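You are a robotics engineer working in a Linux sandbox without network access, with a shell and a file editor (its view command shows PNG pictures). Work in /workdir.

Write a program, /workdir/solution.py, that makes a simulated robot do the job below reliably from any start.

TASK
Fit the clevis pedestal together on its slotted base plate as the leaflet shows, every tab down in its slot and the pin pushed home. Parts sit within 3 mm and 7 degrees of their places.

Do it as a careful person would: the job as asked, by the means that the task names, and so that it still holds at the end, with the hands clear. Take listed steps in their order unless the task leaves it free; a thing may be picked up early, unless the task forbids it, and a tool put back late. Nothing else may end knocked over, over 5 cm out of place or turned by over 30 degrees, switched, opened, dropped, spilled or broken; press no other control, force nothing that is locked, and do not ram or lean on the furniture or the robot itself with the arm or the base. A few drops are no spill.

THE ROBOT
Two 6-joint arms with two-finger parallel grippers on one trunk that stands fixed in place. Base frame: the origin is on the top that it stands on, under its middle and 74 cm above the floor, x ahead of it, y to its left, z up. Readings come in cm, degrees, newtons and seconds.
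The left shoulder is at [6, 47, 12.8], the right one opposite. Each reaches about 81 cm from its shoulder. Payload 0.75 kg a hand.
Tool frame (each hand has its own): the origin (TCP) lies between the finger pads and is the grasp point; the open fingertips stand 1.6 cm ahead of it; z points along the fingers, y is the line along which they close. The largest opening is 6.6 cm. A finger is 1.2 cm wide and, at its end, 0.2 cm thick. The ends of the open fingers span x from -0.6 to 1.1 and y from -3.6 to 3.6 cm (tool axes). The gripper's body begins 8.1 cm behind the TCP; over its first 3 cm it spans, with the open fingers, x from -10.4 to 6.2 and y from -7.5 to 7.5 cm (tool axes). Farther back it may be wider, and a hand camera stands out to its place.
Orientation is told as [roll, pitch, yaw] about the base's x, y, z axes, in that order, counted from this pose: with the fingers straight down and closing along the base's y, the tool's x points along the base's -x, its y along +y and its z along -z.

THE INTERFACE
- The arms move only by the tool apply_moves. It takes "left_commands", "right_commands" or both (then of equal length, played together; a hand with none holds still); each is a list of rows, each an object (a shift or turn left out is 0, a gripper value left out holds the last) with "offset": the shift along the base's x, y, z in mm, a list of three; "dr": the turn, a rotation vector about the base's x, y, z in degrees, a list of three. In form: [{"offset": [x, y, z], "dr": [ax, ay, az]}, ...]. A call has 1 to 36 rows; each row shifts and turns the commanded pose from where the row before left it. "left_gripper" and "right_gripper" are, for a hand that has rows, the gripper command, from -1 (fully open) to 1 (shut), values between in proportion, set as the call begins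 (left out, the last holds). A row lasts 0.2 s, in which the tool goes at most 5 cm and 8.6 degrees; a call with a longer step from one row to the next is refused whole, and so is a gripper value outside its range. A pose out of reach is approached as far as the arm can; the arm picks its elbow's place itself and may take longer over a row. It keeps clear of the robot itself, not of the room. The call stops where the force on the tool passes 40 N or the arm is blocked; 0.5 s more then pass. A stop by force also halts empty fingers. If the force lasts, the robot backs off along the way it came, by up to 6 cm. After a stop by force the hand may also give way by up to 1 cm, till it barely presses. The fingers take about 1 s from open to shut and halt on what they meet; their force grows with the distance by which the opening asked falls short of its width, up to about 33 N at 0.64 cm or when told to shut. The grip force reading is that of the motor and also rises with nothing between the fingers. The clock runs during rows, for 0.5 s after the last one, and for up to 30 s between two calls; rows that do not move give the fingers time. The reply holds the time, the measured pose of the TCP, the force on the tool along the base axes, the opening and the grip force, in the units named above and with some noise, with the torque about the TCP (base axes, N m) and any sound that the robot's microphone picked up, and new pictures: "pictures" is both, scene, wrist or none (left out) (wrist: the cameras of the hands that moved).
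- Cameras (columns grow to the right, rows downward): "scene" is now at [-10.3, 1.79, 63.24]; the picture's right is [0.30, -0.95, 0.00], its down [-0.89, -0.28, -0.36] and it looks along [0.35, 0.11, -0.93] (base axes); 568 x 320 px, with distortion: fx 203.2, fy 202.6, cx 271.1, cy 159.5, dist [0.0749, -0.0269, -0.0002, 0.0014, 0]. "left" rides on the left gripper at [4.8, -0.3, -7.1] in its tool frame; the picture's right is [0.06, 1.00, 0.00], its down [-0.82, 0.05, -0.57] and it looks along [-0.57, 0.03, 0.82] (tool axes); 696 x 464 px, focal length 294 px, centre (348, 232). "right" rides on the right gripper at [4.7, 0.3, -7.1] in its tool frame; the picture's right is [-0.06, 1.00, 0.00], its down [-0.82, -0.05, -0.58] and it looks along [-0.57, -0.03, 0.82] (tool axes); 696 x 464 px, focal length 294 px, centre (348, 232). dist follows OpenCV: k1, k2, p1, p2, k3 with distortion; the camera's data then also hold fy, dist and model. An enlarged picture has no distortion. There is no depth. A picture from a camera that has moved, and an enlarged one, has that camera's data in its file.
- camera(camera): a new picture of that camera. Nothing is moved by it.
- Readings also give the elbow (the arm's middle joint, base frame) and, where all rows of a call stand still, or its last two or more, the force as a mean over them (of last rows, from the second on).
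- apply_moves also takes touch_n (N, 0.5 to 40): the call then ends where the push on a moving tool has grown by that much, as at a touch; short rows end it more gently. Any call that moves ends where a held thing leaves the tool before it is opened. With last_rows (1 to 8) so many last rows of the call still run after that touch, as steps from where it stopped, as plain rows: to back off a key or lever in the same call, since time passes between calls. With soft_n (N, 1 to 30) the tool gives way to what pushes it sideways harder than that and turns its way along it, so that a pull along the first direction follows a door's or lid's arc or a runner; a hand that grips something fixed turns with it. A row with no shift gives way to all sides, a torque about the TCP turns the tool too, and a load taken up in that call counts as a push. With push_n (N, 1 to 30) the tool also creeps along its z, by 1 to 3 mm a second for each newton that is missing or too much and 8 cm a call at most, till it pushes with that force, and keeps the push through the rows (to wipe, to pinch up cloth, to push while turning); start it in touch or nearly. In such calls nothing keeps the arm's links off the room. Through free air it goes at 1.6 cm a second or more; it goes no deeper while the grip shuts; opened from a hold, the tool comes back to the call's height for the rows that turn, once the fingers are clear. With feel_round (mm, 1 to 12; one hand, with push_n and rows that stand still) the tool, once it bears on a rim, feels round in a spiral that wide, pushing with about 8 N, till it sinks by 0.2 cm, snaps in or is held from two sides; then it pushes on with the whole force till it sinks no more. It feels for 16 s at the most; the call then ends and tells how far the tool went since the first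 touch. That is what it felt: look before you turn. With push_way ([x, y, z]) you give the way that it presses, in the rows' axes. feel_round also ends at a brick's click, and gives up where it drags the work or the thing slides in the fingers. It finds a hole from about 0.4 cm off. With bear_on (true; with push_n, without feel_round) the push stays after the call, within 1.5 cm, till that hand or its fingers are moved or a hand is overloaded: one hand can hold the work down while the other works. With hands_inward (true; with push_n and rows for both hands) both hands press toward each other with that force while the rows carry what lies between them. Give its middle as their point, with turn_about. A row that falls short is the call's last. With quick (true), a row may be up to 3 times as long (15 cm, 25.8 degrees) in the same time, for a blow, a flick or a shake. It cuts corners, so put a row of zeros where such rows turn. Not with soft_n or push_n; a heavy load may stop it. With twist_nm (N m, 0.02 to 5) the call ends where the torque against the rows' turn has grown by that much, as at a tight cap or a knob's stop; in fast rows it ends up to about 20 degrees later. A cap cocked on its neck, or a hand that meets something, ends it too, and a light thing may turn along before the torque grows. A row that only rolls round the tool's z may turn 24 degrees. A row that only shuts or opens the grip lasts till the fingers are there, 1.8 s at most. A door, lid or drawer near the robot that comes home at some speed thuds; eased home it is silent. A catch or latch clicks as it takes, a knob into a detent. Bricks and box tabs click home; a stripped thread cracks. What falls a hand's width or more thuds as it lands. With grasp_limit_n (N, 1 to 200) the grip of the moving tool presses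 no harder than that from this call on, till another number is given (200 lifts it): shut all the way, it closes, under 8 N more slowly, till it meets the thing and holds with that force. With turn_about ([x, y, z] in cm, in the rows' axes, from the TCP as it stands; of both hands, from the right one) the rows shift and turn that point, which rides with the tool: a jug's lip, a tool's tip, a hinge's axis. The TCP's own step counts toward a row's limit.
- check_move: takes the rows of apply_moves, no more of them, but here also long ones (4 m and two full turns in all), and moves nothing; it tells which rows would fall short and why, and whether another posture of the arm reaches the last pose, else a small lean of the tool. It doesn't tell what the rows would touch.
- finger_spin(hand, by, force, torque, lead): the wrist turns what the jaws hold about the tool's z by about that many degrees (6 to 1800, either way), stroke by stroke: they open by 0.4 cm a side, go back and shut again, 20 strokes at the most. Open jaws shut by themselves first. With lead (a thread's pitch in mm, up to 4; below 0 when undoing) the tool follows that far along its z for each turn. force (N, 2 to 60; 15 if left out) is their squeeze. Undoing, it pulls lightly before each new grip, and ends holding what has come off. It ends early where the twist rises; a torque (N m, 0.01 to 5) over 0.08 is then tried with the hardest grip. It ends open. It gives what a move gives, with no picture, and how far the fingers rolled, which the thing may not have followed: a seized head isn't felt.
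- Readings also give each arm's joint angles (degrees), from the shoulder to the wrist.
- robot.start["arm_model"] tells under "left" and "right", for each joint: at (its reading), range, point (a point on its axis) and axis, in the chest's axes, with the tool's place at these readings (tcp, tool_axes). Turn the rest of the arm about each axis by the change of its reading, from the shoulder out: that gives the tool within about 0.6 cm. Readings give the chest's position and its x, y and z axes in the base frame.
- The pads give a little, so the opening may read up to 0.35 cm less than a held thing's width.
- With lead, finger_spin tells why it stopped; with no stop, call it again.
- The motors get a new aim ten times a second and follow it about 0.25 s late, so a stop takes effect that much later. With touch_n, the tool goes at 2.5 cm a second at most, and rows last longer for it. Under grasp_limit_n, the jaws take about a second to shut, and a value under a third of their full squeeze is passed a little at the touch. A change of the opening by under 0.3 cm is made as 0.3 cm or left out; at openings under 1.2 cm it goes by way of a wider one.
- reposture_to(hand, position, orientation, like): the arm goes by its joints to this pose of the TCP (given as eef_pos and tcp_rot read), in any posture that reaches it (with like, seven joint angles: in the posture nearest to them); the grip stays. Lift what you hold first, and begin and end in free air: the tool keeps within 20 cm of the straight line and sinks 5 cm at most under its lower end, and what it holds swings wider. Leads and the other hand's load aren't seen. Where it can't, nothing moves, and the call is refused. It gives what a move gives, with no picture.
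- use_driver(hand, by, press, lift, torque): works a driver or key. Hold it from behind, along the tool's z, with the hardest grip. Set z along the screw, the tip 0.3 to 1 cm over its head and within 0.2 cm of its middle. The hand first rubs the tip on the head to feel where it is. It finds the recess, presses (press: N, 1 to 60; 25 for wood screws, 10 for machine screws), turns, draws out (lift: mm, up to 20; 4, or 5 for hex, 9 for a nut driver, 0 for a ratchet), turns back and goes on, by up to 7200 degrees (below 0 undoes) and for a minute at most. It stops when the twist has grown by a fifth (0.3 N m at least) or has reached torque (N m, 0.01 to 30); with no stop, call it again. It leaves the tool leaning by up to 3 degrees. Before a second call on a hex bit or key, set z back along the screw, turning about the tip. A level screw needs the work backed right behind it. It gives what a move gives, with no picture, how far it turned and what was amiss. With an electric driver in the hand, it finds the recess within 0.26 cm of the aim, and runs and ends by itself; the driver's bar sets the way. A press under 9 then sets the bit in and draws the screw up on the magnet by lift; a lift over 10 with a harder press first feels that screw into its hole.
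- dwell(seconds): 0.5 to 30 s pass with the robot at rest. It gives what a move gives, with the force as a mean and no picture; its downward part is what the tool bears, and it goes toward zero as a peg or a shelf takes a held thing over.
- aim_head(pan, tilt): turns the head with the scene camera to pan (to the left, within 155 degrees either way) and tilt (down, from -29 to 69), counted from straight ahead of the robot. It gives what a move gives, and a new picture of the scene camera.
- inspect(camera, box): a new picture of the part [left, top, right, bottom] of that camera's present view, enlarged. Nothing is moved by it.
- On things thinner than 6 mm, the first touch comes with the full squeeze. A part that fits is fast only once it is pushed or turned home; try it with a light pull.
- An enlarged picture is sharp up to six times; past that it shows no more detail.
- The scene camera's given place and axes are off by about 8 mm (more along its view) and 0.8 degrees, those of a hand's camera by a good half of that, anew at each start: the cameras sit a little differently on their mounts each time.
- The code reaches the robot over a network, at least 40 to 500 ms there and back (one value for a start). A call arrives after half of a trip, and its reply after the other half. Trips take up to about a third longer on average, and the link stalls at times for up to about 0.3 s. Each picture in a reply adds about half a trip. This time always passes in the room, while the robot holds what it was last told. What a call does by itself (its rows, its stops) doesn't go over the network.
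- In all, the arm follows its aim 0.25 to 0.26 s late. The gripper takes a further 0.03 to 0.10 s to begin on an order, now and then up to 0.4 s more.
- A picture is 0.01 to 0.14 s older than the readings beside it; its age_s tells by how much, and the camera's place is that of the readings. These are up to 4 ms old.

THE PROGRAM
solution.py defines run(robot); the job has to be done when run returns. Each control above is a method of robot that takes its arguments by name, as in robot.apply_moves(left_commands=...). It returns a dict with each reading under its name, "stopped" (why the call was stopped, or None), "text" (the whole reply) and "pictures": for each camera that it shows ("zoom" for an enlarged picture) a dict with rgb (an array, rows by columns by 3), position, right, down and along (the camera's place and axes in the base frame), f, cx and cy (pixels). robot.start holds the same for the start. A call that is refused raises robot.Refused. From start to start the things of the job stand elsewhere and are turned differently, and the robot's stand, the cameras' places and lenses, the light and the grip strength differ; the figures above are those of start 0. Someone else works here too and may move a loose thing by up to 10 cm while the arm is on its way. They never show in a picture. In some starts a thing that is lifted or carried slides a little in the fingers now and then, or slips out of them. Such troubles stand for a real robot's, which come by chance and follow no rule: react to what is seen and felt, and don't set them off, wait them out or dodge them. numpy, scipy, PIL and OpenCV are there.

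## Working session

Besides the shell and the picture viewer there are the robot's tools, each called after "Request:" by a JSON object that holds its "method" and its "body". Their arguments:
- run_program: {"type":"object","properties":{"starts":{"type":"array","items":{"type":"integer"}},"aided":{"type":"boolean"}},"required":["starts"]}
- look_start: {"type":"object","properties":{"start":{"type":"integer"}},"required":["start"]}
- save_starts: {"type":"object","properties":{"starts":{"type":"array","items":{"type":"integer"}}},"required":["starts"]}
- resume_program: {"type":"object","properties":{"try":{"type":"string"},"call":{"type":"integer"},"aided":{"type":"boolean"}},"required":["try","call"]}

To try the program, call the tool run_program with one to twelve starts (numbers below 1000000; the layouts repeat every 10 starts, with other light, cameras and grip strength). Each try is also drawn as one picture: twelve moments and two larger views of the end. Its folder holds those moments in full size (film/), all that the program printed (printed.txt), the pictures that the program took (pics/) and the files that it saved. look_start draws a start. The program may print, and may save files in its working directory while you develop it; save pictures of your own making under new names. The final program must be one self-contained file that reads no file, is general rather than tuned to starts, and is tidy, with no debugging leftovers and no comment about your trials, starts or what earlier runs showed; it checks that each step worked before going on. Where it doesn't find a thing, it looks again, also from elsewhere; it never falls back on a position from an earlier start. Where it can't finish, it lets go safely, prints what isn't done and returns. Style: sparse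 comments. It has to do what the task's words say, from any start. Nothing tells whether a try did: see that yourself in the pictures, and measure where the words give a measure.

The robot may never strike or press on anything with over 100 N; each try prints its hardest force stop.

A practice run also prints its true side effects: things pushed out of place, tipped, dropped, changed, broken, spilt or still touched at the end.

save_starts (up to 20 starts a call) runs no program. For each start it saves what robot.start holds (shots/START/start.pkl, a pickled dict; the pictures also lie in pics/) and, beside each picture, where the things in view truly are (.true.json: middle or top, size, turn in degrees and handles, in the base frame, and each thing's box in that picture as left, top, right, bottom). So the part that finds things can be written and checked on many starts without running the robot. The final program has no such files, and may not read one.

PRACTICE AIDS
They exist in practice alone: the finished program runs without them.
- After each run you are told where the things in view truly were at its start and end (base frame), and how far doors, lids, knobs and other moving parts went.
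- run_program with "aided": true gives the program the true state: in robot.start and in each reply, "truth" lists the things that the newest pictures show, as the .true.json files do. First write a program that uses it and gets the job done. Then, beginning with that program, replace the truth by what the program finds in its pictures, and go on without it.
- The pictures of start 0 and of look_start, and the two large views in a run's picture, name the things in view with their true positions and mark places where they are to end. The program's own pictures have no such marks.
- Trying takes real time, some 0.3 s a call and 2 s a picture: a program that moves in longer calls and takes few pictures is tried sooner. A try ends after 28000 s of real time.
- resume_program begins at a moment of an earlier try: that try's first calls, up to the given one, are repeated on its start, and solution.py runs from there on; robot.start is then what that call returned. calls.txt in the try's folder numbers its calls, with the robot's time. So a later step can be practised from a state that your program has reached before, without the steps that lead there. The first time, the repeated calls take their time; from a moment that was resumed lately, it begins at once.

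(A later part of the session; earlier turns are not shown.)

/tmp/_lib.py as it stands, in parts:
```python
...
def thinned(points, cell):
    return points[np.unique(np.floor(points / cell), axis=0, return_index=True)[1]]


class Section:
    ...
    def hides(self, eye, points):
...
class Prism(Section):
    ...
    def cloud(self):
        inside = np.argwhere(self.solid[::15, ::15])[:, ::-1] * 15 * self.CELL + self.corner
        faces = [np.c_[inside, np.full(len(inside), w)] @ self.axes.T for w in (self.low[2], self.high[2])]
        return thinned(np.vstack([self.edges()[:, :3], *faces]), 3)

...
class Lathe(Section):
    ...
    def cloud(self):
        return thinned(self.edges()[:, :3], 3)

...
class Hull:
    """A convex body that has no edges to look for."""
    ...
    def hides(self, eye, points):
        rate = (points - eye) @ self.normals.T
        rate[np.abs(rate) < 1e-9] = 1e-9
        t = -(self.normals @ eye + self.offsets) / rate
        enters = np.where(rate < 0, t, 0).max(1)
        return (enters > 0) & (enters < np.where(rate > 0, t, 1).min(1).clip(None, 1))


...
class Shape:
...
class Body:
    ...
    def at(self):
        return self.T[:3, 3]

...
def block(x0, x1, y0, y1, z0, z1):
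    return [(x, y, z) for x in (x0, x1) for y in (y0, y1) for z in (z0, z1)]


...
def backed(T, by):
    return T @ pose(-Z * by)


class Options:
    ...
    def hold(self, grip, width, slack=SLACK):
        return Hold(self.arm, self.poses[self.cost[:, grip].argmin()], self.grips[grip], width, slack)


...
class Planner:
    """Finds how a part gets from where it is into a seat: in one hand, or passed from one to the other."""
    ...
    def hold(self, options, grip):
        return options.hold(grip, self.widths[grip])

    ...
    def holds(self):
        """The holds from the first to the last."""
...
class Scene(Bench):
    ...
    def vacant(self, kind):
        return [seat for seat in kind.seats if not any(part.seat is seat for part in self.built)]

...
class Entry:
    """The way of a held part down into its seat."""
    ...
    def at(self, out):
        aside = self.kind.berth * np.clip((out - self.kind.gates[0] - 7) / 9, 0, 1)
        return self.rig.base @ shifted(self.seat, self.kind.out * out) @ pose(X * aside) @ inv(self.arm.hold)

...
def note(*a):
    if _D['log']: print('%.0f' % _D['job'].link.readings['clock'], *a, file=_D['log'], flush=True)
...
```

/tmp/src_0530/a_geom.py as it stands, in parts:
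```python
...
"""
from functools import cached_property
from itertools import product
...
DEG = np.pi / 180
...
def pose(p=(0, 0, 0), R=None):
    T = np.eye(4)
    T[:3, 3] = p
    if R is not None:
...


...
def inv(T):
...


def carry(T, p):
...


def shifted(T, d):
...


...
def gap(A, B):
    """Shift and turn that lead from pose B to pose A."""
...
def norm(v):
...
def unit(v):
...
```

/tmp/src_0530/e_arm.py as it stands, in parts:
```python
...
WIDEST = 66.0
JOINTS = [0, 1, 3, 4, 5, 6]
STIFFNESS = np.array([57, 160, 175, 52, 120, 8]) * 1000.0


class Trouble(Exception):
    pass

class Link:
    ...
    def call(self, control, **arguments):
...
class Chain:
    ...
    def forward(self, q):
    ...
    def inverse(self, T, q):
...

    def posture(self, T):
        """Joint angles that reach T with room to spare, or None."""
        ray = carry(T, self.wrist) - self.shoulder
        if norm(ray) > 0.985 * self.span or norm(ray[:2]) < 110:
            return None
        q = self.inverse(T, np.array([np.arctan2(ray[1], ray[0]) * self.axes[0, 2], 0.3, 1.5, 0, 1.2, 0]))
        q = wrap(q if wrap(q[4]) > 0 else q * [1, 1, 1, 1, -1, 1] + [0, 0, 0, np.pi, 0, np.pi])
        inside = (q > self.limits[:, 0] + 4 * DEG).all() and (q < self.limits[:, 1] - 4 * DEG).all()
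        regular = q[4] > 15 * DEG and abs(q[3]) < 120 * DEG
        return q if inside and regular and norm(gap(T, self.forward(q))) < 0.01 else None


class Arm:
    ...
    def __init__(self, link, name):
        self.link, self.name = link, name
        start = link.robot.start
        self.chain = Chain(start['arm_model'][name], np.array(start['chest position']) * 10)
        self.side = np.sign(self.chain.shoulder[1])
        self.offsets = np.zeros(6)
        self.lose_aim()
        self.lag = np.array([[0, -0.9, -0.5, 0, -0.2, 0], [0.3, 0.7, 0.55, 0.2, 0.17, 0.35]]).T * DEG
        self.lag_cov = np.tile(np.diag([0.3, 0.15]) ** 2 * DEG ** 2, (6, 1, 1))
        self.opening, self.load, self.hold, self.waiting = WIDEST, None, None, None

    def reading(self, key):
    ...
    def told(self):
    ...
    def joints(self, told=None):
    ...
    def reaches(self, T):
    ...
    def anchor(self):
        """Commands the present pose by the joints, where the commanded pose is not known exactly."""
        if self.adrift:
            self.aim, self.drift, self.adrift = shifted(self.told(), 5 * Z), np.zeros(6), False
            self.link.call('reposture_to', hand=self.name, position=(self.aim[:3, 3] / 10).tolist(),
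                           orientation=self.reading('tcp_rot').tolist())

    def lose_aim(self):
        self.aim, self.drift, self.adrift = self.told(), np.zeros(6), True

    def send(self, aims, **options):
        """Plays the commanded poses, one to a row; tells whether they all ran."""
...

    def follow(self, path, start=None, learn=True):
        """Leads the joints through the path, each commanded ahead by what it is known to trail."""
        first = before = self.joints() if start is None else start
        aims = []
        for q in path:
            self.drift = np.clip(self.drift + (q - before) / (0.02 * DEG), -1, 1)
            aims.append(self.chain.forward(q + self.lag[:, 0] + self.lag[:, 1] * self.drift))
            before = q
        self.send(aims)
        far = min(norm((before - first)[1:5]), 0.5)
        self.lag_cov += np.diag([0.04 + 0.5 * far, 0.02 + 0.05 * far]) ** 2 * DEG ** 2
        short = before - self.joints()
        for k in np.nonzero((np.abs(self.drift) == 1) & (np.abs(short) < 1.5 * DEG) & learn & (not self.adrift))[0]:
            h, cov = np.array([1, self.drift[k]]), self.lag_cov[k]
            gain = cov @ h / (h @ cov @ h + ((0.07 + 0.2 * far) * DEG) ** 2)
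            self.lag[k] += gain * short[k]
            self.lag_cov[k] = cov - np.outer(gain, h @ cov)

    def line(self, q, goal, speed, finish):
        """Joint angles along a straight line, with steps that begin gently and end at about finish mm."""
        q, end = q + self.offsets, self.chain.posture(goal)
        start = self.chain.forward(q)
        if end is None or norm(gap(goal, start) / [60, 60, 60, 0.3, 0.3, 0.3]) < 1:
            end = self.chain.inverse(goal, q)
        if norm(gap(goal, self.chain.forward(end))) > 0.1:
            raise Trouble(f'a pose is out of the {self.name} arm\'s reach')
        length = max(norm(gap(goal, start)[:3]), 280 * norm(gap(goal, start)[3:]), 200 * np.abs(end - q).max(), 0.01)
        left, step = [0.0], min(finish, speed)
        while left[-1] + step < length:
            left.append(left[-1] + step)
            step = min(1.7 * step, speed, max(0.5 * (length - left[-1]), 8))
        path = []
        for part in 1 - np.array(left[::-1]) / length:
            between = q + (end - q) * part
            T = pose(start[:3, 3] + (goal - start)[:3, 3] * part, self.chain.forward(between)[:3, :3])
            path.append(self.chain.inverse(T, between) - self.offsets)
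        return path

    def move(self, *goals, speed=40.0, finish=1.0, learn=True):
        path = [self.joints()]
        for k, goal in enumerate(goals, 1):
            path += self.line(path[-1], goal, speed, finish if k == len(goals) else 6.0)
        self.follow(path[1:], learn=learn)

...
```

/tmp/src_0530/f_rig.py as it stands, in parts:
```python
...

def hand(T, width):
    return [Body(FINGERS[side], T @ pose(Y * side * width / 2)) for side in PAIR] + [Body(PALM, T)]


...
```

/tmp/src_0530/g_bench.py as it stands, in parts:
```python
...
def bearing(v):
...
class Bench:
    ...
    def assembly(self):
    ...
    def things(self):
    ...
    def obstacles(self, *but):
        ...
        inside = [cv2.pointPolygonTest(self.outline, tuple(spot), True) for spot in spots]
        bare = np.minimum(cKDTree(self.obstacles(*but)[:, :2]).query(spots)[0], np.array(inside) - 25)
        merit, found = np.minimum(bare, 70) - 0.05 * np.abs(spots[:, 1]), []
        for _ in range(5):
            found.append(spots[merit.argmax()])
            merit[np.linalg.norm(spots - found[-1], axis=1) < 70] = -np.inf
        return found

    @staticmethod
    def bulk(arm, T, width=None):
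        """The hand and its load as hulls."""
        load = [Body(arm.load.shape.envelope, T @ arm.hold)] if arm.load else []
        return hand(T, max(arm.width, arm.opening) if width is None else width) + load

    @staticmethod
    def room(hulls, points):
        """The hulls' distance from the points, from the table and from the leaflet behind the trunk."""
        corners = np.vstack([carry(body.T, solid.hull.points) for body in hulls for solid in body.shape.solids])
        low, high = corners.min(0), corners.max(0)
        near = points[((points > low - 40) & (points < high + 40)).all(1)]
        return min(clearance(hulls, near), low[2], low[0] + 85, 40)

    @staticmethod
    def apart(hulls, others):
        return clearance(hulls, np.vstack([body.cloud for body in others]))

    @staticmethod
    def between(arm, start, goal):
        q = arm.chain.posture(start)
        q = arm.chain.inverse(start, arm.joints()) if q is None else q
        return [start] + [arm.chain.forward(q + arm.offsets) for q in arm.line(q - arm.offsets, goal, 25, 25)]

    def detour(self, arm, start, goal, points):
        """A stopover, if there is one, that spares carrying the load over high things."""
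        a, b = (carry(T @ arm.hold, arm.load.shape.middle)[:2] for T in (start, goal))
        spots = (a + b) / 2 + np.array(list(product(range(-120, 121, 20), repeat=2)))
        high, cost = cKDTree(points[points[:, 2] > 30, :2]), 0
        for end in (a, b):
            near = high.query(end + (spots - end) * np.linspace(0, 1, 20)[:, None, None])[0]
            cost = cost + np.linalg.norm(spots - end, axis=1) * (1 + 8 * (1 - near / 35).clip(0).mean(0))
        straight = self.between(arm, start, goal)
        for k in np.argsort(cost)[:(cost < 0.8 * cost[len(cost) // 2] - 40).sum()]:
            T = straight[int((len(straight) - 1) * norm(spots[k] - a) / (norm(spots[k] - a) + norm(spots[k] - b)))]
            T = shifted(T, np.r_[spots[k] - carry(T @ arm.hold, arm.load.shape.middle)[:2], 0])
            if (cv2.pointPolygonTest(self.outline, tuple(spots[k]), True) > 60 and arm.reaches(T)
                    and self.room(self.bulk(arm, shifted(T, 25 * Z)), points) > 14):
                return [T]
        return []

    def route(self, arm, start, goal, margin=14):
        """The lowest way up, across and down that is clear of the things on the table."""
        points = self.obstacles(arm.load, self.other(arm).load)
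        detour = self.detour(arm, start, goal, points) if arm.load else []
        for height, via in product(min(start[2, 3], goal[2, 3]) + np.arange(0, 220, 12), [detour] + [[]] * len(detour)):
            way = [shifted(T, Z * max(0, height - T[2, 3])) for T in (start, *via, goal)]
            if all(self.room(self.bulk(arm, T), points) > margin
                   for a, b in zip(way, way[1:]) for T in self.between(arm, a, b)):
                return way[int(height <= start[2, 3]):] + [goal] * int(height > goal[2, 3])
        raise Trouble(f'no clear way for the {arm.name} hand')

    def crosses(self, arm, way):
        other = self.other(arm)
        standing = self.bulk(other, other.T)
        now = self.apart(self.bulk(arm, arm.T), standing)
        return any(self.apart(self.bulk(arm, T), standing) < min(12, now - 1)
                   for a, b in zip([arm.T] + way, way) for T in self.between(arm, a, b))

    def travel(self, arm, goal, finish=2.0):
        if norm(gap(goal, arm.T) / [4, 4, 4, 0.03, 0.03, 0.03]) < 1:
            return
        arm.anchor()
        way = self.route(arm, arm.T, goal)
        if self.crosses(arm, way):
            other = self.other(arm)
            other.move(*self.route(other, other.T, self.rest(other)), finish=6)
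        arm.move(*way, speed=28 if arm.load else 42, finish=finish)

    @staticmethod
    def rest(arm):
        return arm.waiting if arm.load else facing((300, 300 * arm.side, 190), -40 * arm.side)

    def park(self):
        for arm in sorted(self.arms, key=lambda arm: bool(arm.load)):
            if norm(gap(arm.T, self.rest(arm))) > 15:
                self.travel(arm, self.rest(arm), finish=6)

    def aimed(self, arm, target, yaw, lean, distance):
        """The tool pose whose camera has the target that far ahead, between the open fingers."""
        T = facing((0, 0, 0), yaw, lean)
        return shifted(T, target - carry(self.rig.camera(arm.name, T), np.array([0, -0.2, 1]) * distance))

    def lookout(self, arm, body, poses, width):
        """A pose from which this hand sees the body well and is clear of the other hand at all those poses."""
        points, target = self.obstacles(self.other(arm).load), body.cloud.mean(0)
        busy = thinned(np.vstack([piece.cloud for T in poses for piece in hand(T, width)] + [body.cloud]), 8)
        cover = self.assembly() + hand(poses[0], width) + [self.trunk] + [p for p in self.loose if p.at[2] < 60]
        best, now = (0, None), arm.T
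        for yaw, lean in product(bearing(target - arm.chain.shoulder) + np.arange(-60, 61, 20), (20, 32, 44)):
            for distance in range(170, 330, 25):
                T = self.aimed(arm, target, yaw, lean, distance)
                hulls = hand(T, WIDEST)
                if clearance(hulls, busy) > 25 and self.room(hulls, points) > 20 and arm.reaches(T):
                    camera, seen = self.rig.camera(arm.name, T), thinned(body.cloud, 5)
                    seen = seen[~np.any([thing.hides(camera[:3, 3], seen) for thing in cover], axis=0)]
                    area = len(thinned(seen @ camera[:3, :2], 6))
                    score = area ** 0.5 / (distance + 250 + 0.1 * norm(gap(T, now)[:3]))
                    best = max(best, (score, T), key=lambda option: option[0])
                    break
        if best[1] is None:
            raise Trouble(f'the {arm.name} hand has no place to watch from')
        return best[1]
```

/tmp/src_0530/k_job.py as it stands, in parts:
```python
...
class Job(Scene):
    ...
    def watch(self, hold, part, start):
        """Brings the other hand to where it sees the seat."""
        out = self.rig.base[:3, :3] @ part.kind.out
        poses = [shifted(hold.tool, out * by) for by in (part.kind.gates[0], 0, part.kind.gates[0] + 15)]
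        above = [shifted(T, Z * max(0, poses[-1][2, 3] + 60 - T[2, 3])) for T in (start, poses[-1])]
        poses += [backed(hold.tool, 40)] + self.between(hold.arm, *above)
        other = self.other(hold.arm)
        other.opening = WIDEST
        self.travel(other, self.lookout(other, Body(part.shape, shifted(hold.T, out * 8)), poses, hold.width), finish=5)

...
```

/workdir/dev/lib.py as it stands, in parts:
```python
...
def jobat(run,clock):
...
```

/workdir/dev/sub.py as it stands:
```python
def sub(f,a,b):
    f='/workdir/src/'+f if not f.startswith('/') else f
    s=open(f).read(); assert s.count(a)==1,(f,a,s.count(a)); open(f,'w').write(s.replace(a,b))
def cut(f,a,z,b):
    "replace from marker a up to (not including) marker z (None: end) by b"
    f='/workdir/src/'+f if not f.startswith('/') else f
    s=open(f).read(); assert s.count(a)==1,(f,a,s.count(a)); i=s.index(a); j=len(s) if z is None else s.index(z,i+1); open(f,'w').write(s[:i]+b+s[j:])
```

```bash
cd /workdir
cat > /tmp/e.py <<'EOF'
exec(open('/workdir/dev/sub.py').read())
# ---- arm
sub('e_arm.py','''STIFFNESS = np.array([57, 160, 175, 52, 120, 8]) * 1000.0
''','''STIFFNESS = np.array([57, 160, 175, 52, 120, 8]) * 1000.0
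# By how much each joint sags, and by how much more it trails for friction.
LAG = np.array([[0, -0.95, -0.55, 0, 0, 0], [0.3, 0.6, 0.45, 0.12, 0.14, 0.28]]).T * DEG
LAG_RANGE = np.c_[np.full(6, 2 * DEG), 0.6 * LAG[:, 1]]
''')
sub('e_arm.py','''        self.lag = np.array([[0, -0.9, -0.5, 0, -0.2, 0], [0.3, 0.7, 0.55, 0.2, 0.17, 0.35]]).T * DEG
        self.lag_cov = np.tile(np.diag([0.3, 0.15]) ** 2 * DEG ** 2, (6, 1, 1))
''','''        self.lag, self.lag_cov = LAG.copy(), np.tile(np.diag([0.3, 0.15]) ** 2 * DEG ** 2, (6, 1, 1))
''')
cut('e_arm.py','        if self.adrift:\n            self.aim, self.drift','    def lose_aim','''        if self.adrift:
            aim = shifted(self.told(), 5 * Z)
            with suppress(Trouble):
                self.link.call('reposture_to', hand=self.name, position=(aim[:3, 3] / 10).tolist(),
                               orientation=self.reading('tcp_rot').tolist())
                self.aim, self.drift, self.adrift = aim, np.zeros(6), False

''')
cut('e_arm.py','    def follow(self','    def line(self','''    def follow(self, path, learn):
        """Leads the joints through the path, each commanded ahead by what it is known to trail."""
        far, aims = min(norm((path[-1] - path[0])[1:5]), 0.5), []
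        self.lag += (LAG - self.lag) * far
        for before, q in zip(path, path[1:]):
            self.drift = np.clip(self.drift + (q - before) / (0.02 * DEG), -1, 1)
            aims.append(self.chain.forward(q + self.lag[:, 0] + self.lag[:, 1] * self.drift))
        self.send(aims)
        self.lag_cov += np.diag([0.04 + 0.5 * far, 0.02 + 0.05 * far]) ** 2 * DEG ** 2
        short = (path[-1] - self.joints()).clip(-DEG, DEG)
        for k in np.nonzero((np.abs(self.drift) == 1) & learn & (not self.adrift))[0]:
            h, cov = np.array([1, self.drift[k]]), self.lag_cov[k]
            gain = cov @ h / (h @ cov @ h + ((0.07 + 0.2 * far) * DEG) ** 2)
            self.lag[k] += gain * short[k]
            self.lag_cov[k] = cov - np.outer(gain, h @ cov)
        self.lag = self.lag.clip(LAG - LAG_RANGE, LAG + LAG_RANGE)

''')
sub('e_arm.py','self.follow(path[1:], learn=learn)','self.follow(path, learn)')
sub('e_arm.py','''    def posture(self, T):''','''    def forearm(self, T):
        """A frame at the wrist whose z points to the elbow."""
        ray = carry(T, self.wrist) - self.shoulder
        side = unit(np.cross(Z, ray))
        along = unit(np.cross(unit(ray), side) * max(self.span ** 2 - ray @ ray, 0) ** 0.5 - ray)
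        return pose(self.shoulder + ray, np.array([np.cross(side, along), side, along]).T)

    def drawn_in(self, T):
        """The pose, moved toward the shoulder on the level if it is too far away."""
        ray = carry(T, self.wrist) - self.shoulder
        excess = norm(ray[:2]) - max((0.975 * self.span) ** 2 - ray[2] ** 2, 0) ** 0.5
        return shifted(T, -unit(ray * [1, 1, 0]) * max(excess, 0))

    def posture(self, T):''')
sub('a_geom.py','from functools import','from contextlib import suppress\nfrom functools import')
sub('f_rig.py','''

def hand(T, width):''','''FOREARM = Shape(Hull(block(-40, 40, -40, 40, -30, 200)))


def hand(T, width):''')
# ---- bench
cut('g_bench.py','    @staticmethod\n    def between','    @staticmethod\n    def rest','''    @staticmethod
    def between(arm, start, goal):
        q = arm.chain.posture(start)
        q = arm.chain.inverse(start, arm.joints()) if q is None else q
        return [start] + [arm.chain.forward(q + arm.offsets) for q in arm.line(q - arm.offsets, goal, 25, 25)]

    def limb(self, arm, T, width=None):
        return self.bulk(arm, T, width) + [Body(FOREARM, arm.chain.forearm(T))]

    def detour(self, arm, start, goal, points):
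        """A stopover, if there is one, that spares carrying the load over high things."""
        a, b = (carry(T @ arm.hold, arm.load.shape.middle)[:2] for T in (start, goal))
        spots = (a + b) / 2 + np.array(list(product(range(-120, 121, 20), repeat=2)))
        high, cost = cKDTree(points[points[:, 2] > 30, :2]), 0
        for end in (a, b):
            near = high.query(end + (spots - end) * np.linspace(0, 1, 20)[:, None, None])[0]
            cost = cost + np.linalg.norm(spots - end, axis=1) * (1 + 8 * (1 - near / 35).clip(0).mean(0))
        straight = self.between(arm, start, goal)
        for k in np.argsort(cost)[:(cost < 0.8 * cost[len(cost) // 2] - 40).sum()]:
            T = straight[int((len(straight) - 1) * norm(spots[k] - a) / (norm(spots[k] - a) + norm(spots[k] - b)))]
            T = shifted(T, np.r_[spots[k] - carry(T @ arm.hold, arm.load.shape.middle)[:2], 0])
            if (cv2.pointPolygonTest(self.outline, tuple(spots[k]), True) > 60 and arm.reaches(T)
                    and self.room(self.bulk(arm, shifted(T, 25 * Z)), points) > 14):
                return [[T]]
        return []

    def ways(self, arm, start, goal, points):
        """Ways up, across and down: the low and straight ones first, then those that swing wide of the trunk."""
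        near = (self.detour(arm, start, goal, points) if arm.load else []) + [[]]
        wide = [[shifted(T, X * max(x - T[0, 3], 0) + Y * arm.side * y) for T in (start, goal)]
                for x, y in ((150, 0), (200, 0), (260, 0), (0, 70), (200, 140))]
        for vias in (near, wide):
            for height, via in product(min(start[2, 3], goal[2, 3]) + np.arange(0, 200, 12), vias):
                way = [start]
                for T in (start, *via, goal):
                    T = arm.chain.drawn_in(shifted(T, Z * max(0, height - T[2, 3])))
                    way += [T] * (min(norm(gap(T, end)) for end in (way[-1], goal)) > 1)
                yield way + [goal]

    def route(self, arm, goal, margin):
        """The first way that is clear of the things on the table and of the other arm, or None."""
        other, start = self.other(arm), arm.T
        points = self.obstacles(arm.load, other.load)
        standing = np.vstack([body.cloud for body in self.limb(other, other.T)])

        def rooms(T):
            limb = self.limb(arm, T)
            return np.array([self.room(limb[:-1], points), self.room(limb, standing)])

        def clear(a, b):
            ends = [rooms(T) for T in (a, b) if T is start or T is goal]
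            least = np.min([(margin, margin), *np.subtract(ends, 3)], axis=0)
            least[0] = min(least[0], 3) if ends and norm((a - b)[:2, 3]) < 0.5 * abs((a - b)[2, 3]) else margin
            return all((rooms(T) > least).all() for T in self.between(arm, a, b))

        for way in self.ways(arm, start, goal, points) if rooms(goal)[1] > 0 else ():
            if all(map(arm.reaches, way[1:-1])) and all(map(clear, way, way[1:])):
                return way[1:]
        return None

    def travel(self, arm, goal, finish=2.0):
        if norm(gap(goal, arm.T) / [4, 4, 4, 0.03, 0.03, 0.03]) < 1:
            return
        arm.anchor()
        other, way = self.other(arm), self.route(arm, goal, 14)
        if way is None and not other.load and (retreat := self.route(other, self.rest(other), 8)):
            note('    retreat', other.name)  #D
            other.move(*retreat, finish=6)
            way = self.route(arm, goal, 14)
        way = way or self.route(arm, goal, 4)
        if way is None:
            raise Trouble(f'no clear way for the {arm.name} hand')
        note('    way', arm.name, *(T[:3, 3].round() for T in way))  #D
        arm.move(*way, speed=28 if arm.load else 42, finish=finish)

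''')
cut('g_bench.py','    def lookout',None,'''    def lookout(self, arm, body, poses, width):
        """A pose from which this hand sees the body well and is clear of the other arm at all those poses."""
        other, target, now = self.other(arm), body.cloud.mean(0), arm.T
        points = self.obstacles(other.load)
        busy = [piece for T in poses for piece in self.limb(other, T, width)] + [body]
        busy = thinned(np.vstack([piece.cloud for piece in busy]), 8)
        cover = self.assembly() + hand(poses[0], width) + [self.trunk] + [p for p in self.loose if p.at[2] < 60]

        def free(T, margin):
            limb = self.limb(arm, T, WIDEST)
            return self.room(limb, busy) > margin and self.room(limb[:-1], points) > margin - 5 and arm.reaches(T)

        def merit(T):
            camera, seen = self.rig.camera(arm.name, T), thinned(body.cloud, 5)
            seen = seen[~np.any([thing.hides(camera[:3, 3], seen) for thing in cover], axis=0)]
            ray, area = carry(inv(camera), target), len(thinned(seen @ camera[:3, :2], 6))
            return (unit(ray)[2] > 0.9) * area ** 0.5 / (norm(ray) + 250 + 0.1 * norm(gap(T, now)[:3]))

        options = [(1.2 * merit(now), now)] if free(now, 15) else []
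        for yaw, lean in product(bearing(target - arm.chain.shoulder) + np.arange(-60, 61, 20), (20, 32, 44)):
            for T in (self.aimed(arm, target, yaw, lean, distance) for distance in range(170, 330, 25)):
                if free(T, 25):
                    options.append((merit(T), T))
                    break
        return max(options, key=lambda option: option[0], default=(0, self.rest(arm)))[1]


''')
EOF
python /tmp/e.py && cat > /tmp/t.py <<'EOF'
exec(open('/workdir/dev/lib.py').read())
for run,clock in (('023_start20',560),('023_start21',450),('023_start24',440),('023_start25',520),('023_start27',520),('023_start28',440)):
    job=jobat(run,clock); arm=job.arms[0]; part=arm.load
    if not part: print('noload'); continue
    part.T=arm.T@arm.hold
    t=time.time(); hs=Planner(job,part,job.vacant(part.kind)).holds(); t1=time.time()-t
    last=hs[-1]; seat=inv(job.rig.base)@last.T
    goal=Entry(job,arm,seat).at(21.5) if len(hs)==2 else backed(hs[1].tool,50)
    t=time.time(); way=job.route(arm,goal,14); print(run,len(hs),'%.1f %.1f'%(t1,time.time()-t),arm.T[:3,3].round(),[T[:3,3].round() for T in way or []], job.arms[1].T[:3,3].round())
EOF
python /tmp/t.py
```

```text
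023_start20 2 0.1 1.8 [ 50. 226.  60.] [array([ 50., 226., 200.]), array([133., -50., 200.]), array([137., -75.,  56.])] [ 236. -144.   97.]
023_start21 2 0.1 21.9 [ 51. 220.  63.] [] [ 217. -168.   95.]
023_start24 2 0.1 1.3 [ 50. 222.  62.] [array([ 50., 222., 140.]), array([164., -72., 140.]), array([168., -92.,  56.])] [ 253. -154.   98.]
023_start25 2 0.1 1.9 [ 44. 220.  64.] [array([ 44., 220., 200.]), array([138., -48., 200.]), array([141., -71.,  56.])] [ 233. -132.   99.]
023_start27 2 0.0 1.6 [ 45. 238.  69.] [array([ 45., 238., 188.]), array([132., -55., 188.]), array([137., -88.,  56.])] [ 206. -206.  106.]
023_start28 4 5.7 21.1 [ 78. 222.  71.] [] [111.  67. 211.]
```

```bash
cd /workdir && cat > /tmp/e.py <<'EOF'
exec(open('/workdir/dev/sub.py').read())
cut('g_bench.py','    @staticmethod\n    def between','    def limb','''    @staticmethod
    def between(arm, start, goal):
        """The poses that the tool passes on a straight move."""
        a, b = (arm.chain.inverse(T, arm.joints()) if (q := arm.chain.posture(T)) is None else q for T in (start, goal))
        for part in np.linspace(0, 1, int(norm(gap(goal, start) * [1, 1, 1, 150, 150, 150]) / 20) + 2):
            yield pose((start + (goal - start) * part)[:3, 3], arm.chain.forward(a + (b - a) * part)[:3, :3])

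''')
sub('g_bench.py','straight = self.between(arm, start, goal)','straight = list(self.between(arm, start, goal))')
cut('g_bench.py','    def ways','    def travel','''    def ways(self, arm, start, goal, points):
        """Ways up, across and down, the low ones first: straight, or swinging wide of the trunk and the other arm."""
        vias = [(0, via) for via in (self.detour(arm, start, goal, points) if arm.load else []) + [[]]]
        for x, y in ((150, 0), (200, 0), (260, 0), (200, 120)):
            a, b = (shifted(T, X * max(x - T[0, 3], 0) + Y * arm.side * y) for T in (start, goal))
            vias += [(36, [pose(a[:3, 3], b[:3, :3])]), (36, [pose(b[:3, 3], a[:3, :3])]), (36, [a, b])]
        for rise, (handicap, via) in product(range(0, 230, 12), vias):
            way, height = [start], min(start[2, 3], goal[2, 3]) + rise - handicap
            for T in (start, *via, goal):
                T = arm.chain.drawn_in(shifted(T, Z * max(0, height - T[2, 3])))
                way += [T] * (min(norm(gap(T, end)) for end in (way[-1], goal)) > 0.01)
            if rise >= handicap:
                yield way + [goal]

    def route(self, arm, goal, margin):
        """The first way that is clear of the things on the table and of the other arm, or None."""
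        other, start = self.other(arm), arm.T
        points, known = self.obstacles(arm.load, other.load), {}
        standing = np.vstack([body.cloud for body in self.limb(other, other.T)])

        def rooms(T):
            if T.tobytes() not in known:
                limb = self.limb(arm, T)
                known[T.tobytes()] = np.array([self.room(limb[:-1], points), self.room(limb, standing)])
            return known[T.tobytes()]

        def clear(a, b):
            ends = [rooms(T) - 3 for T in (a, b) if T is start or T is goal]
            least = np.min([(margin, margin), *ends], axis=0)
            least[0] = min(least[0], 3) if ends and norm((a - b)[:2, 3]) < 0.5 * abs((a - b)[2, 3]) else margin
            return all((rooms(T) > least).all() for T in self.between(arm, a, b))

        for way in self.ways(arm, start, goal, points) if rooms(goal)[1] > 0 else ():
            legs = sorted(zip(way, way[1:]), key=lambda leg: -norm(gap(*leg)))
            if all(rooms(T).min() > margin and arm.reaches(T) for T in way[1:-1]) and all(clear(*leg) for leg in legs):
                return way[1:]
        return None

''')
sub('k_job.py','self.between(hold.arm, *above)','list(self.between(hold.arm, *map(hold.arm.chain.drawn_in, above)))')
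EOF
python /tmp/e.py && echo "print(job.clearings(part), job.outline.max(0), [p.at.round() for p in job.loose])" >> /tmp/t.py && python /tmp/t.py
```

```text
023_start20 2 0.1 1.2 [ 50. 226.  60.] [array([ 50., 226., 116.]), array([150., 226., 116.]), array([137., -75., 116.]), array([137., -75.,  56.])] [ 236. -144.   97.]
023_start21 2 0.1 11.5 [ 51. 220.  63.] [] [ 217. -168.   95.]
023_start24 2 0.1 1.9 [ 50. 222.  62.] [array([ 50., 222., 152.]), array([163., -67., 152.]), array([168., -92.,  56.])] [ 253. -154.   98.]
023_start25 2 0.1 2.1 [ 44. 220.  64.] [array([ 44., 220., 116.]), array([150., 220., 116.]), array([141., -71., 116.]), array([141., -71.,  56.])] [ 233. -132.   99.]
023_start27 2 0.1 1.8 [ 45. 238.  69.] [array([ 45., 238., 116.]), array([150., 238., 116.]), array([136., -85., 116.]), array([137., -88.,  56.])] [ 206. -206.  106.]
023_start28 4 5.7 1.6 [ 78. 222.  71.] [array([ 78., 222., 107.]), array([150., 222., 107.]), array([ 41., 131., 213.])] [111.  67. 211.]
[array([60., 90.]), array([ 60., -90.]), array([255., 150.]), array([ 270., -165.]), array([ 270., -240.])] [347.92 612.99] [array([136., 215.,  21.]), array([149., 318.,  22.]), array([ 60., 266.,  11.]), array([ 60., 311.,  11.]), array([254., 351.,   5.]), array([250., 236.,   5.]), array([304., 192.,   5.]), array([280.,  94.,   5.]), array([ 57., 222.,  33.])]
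```

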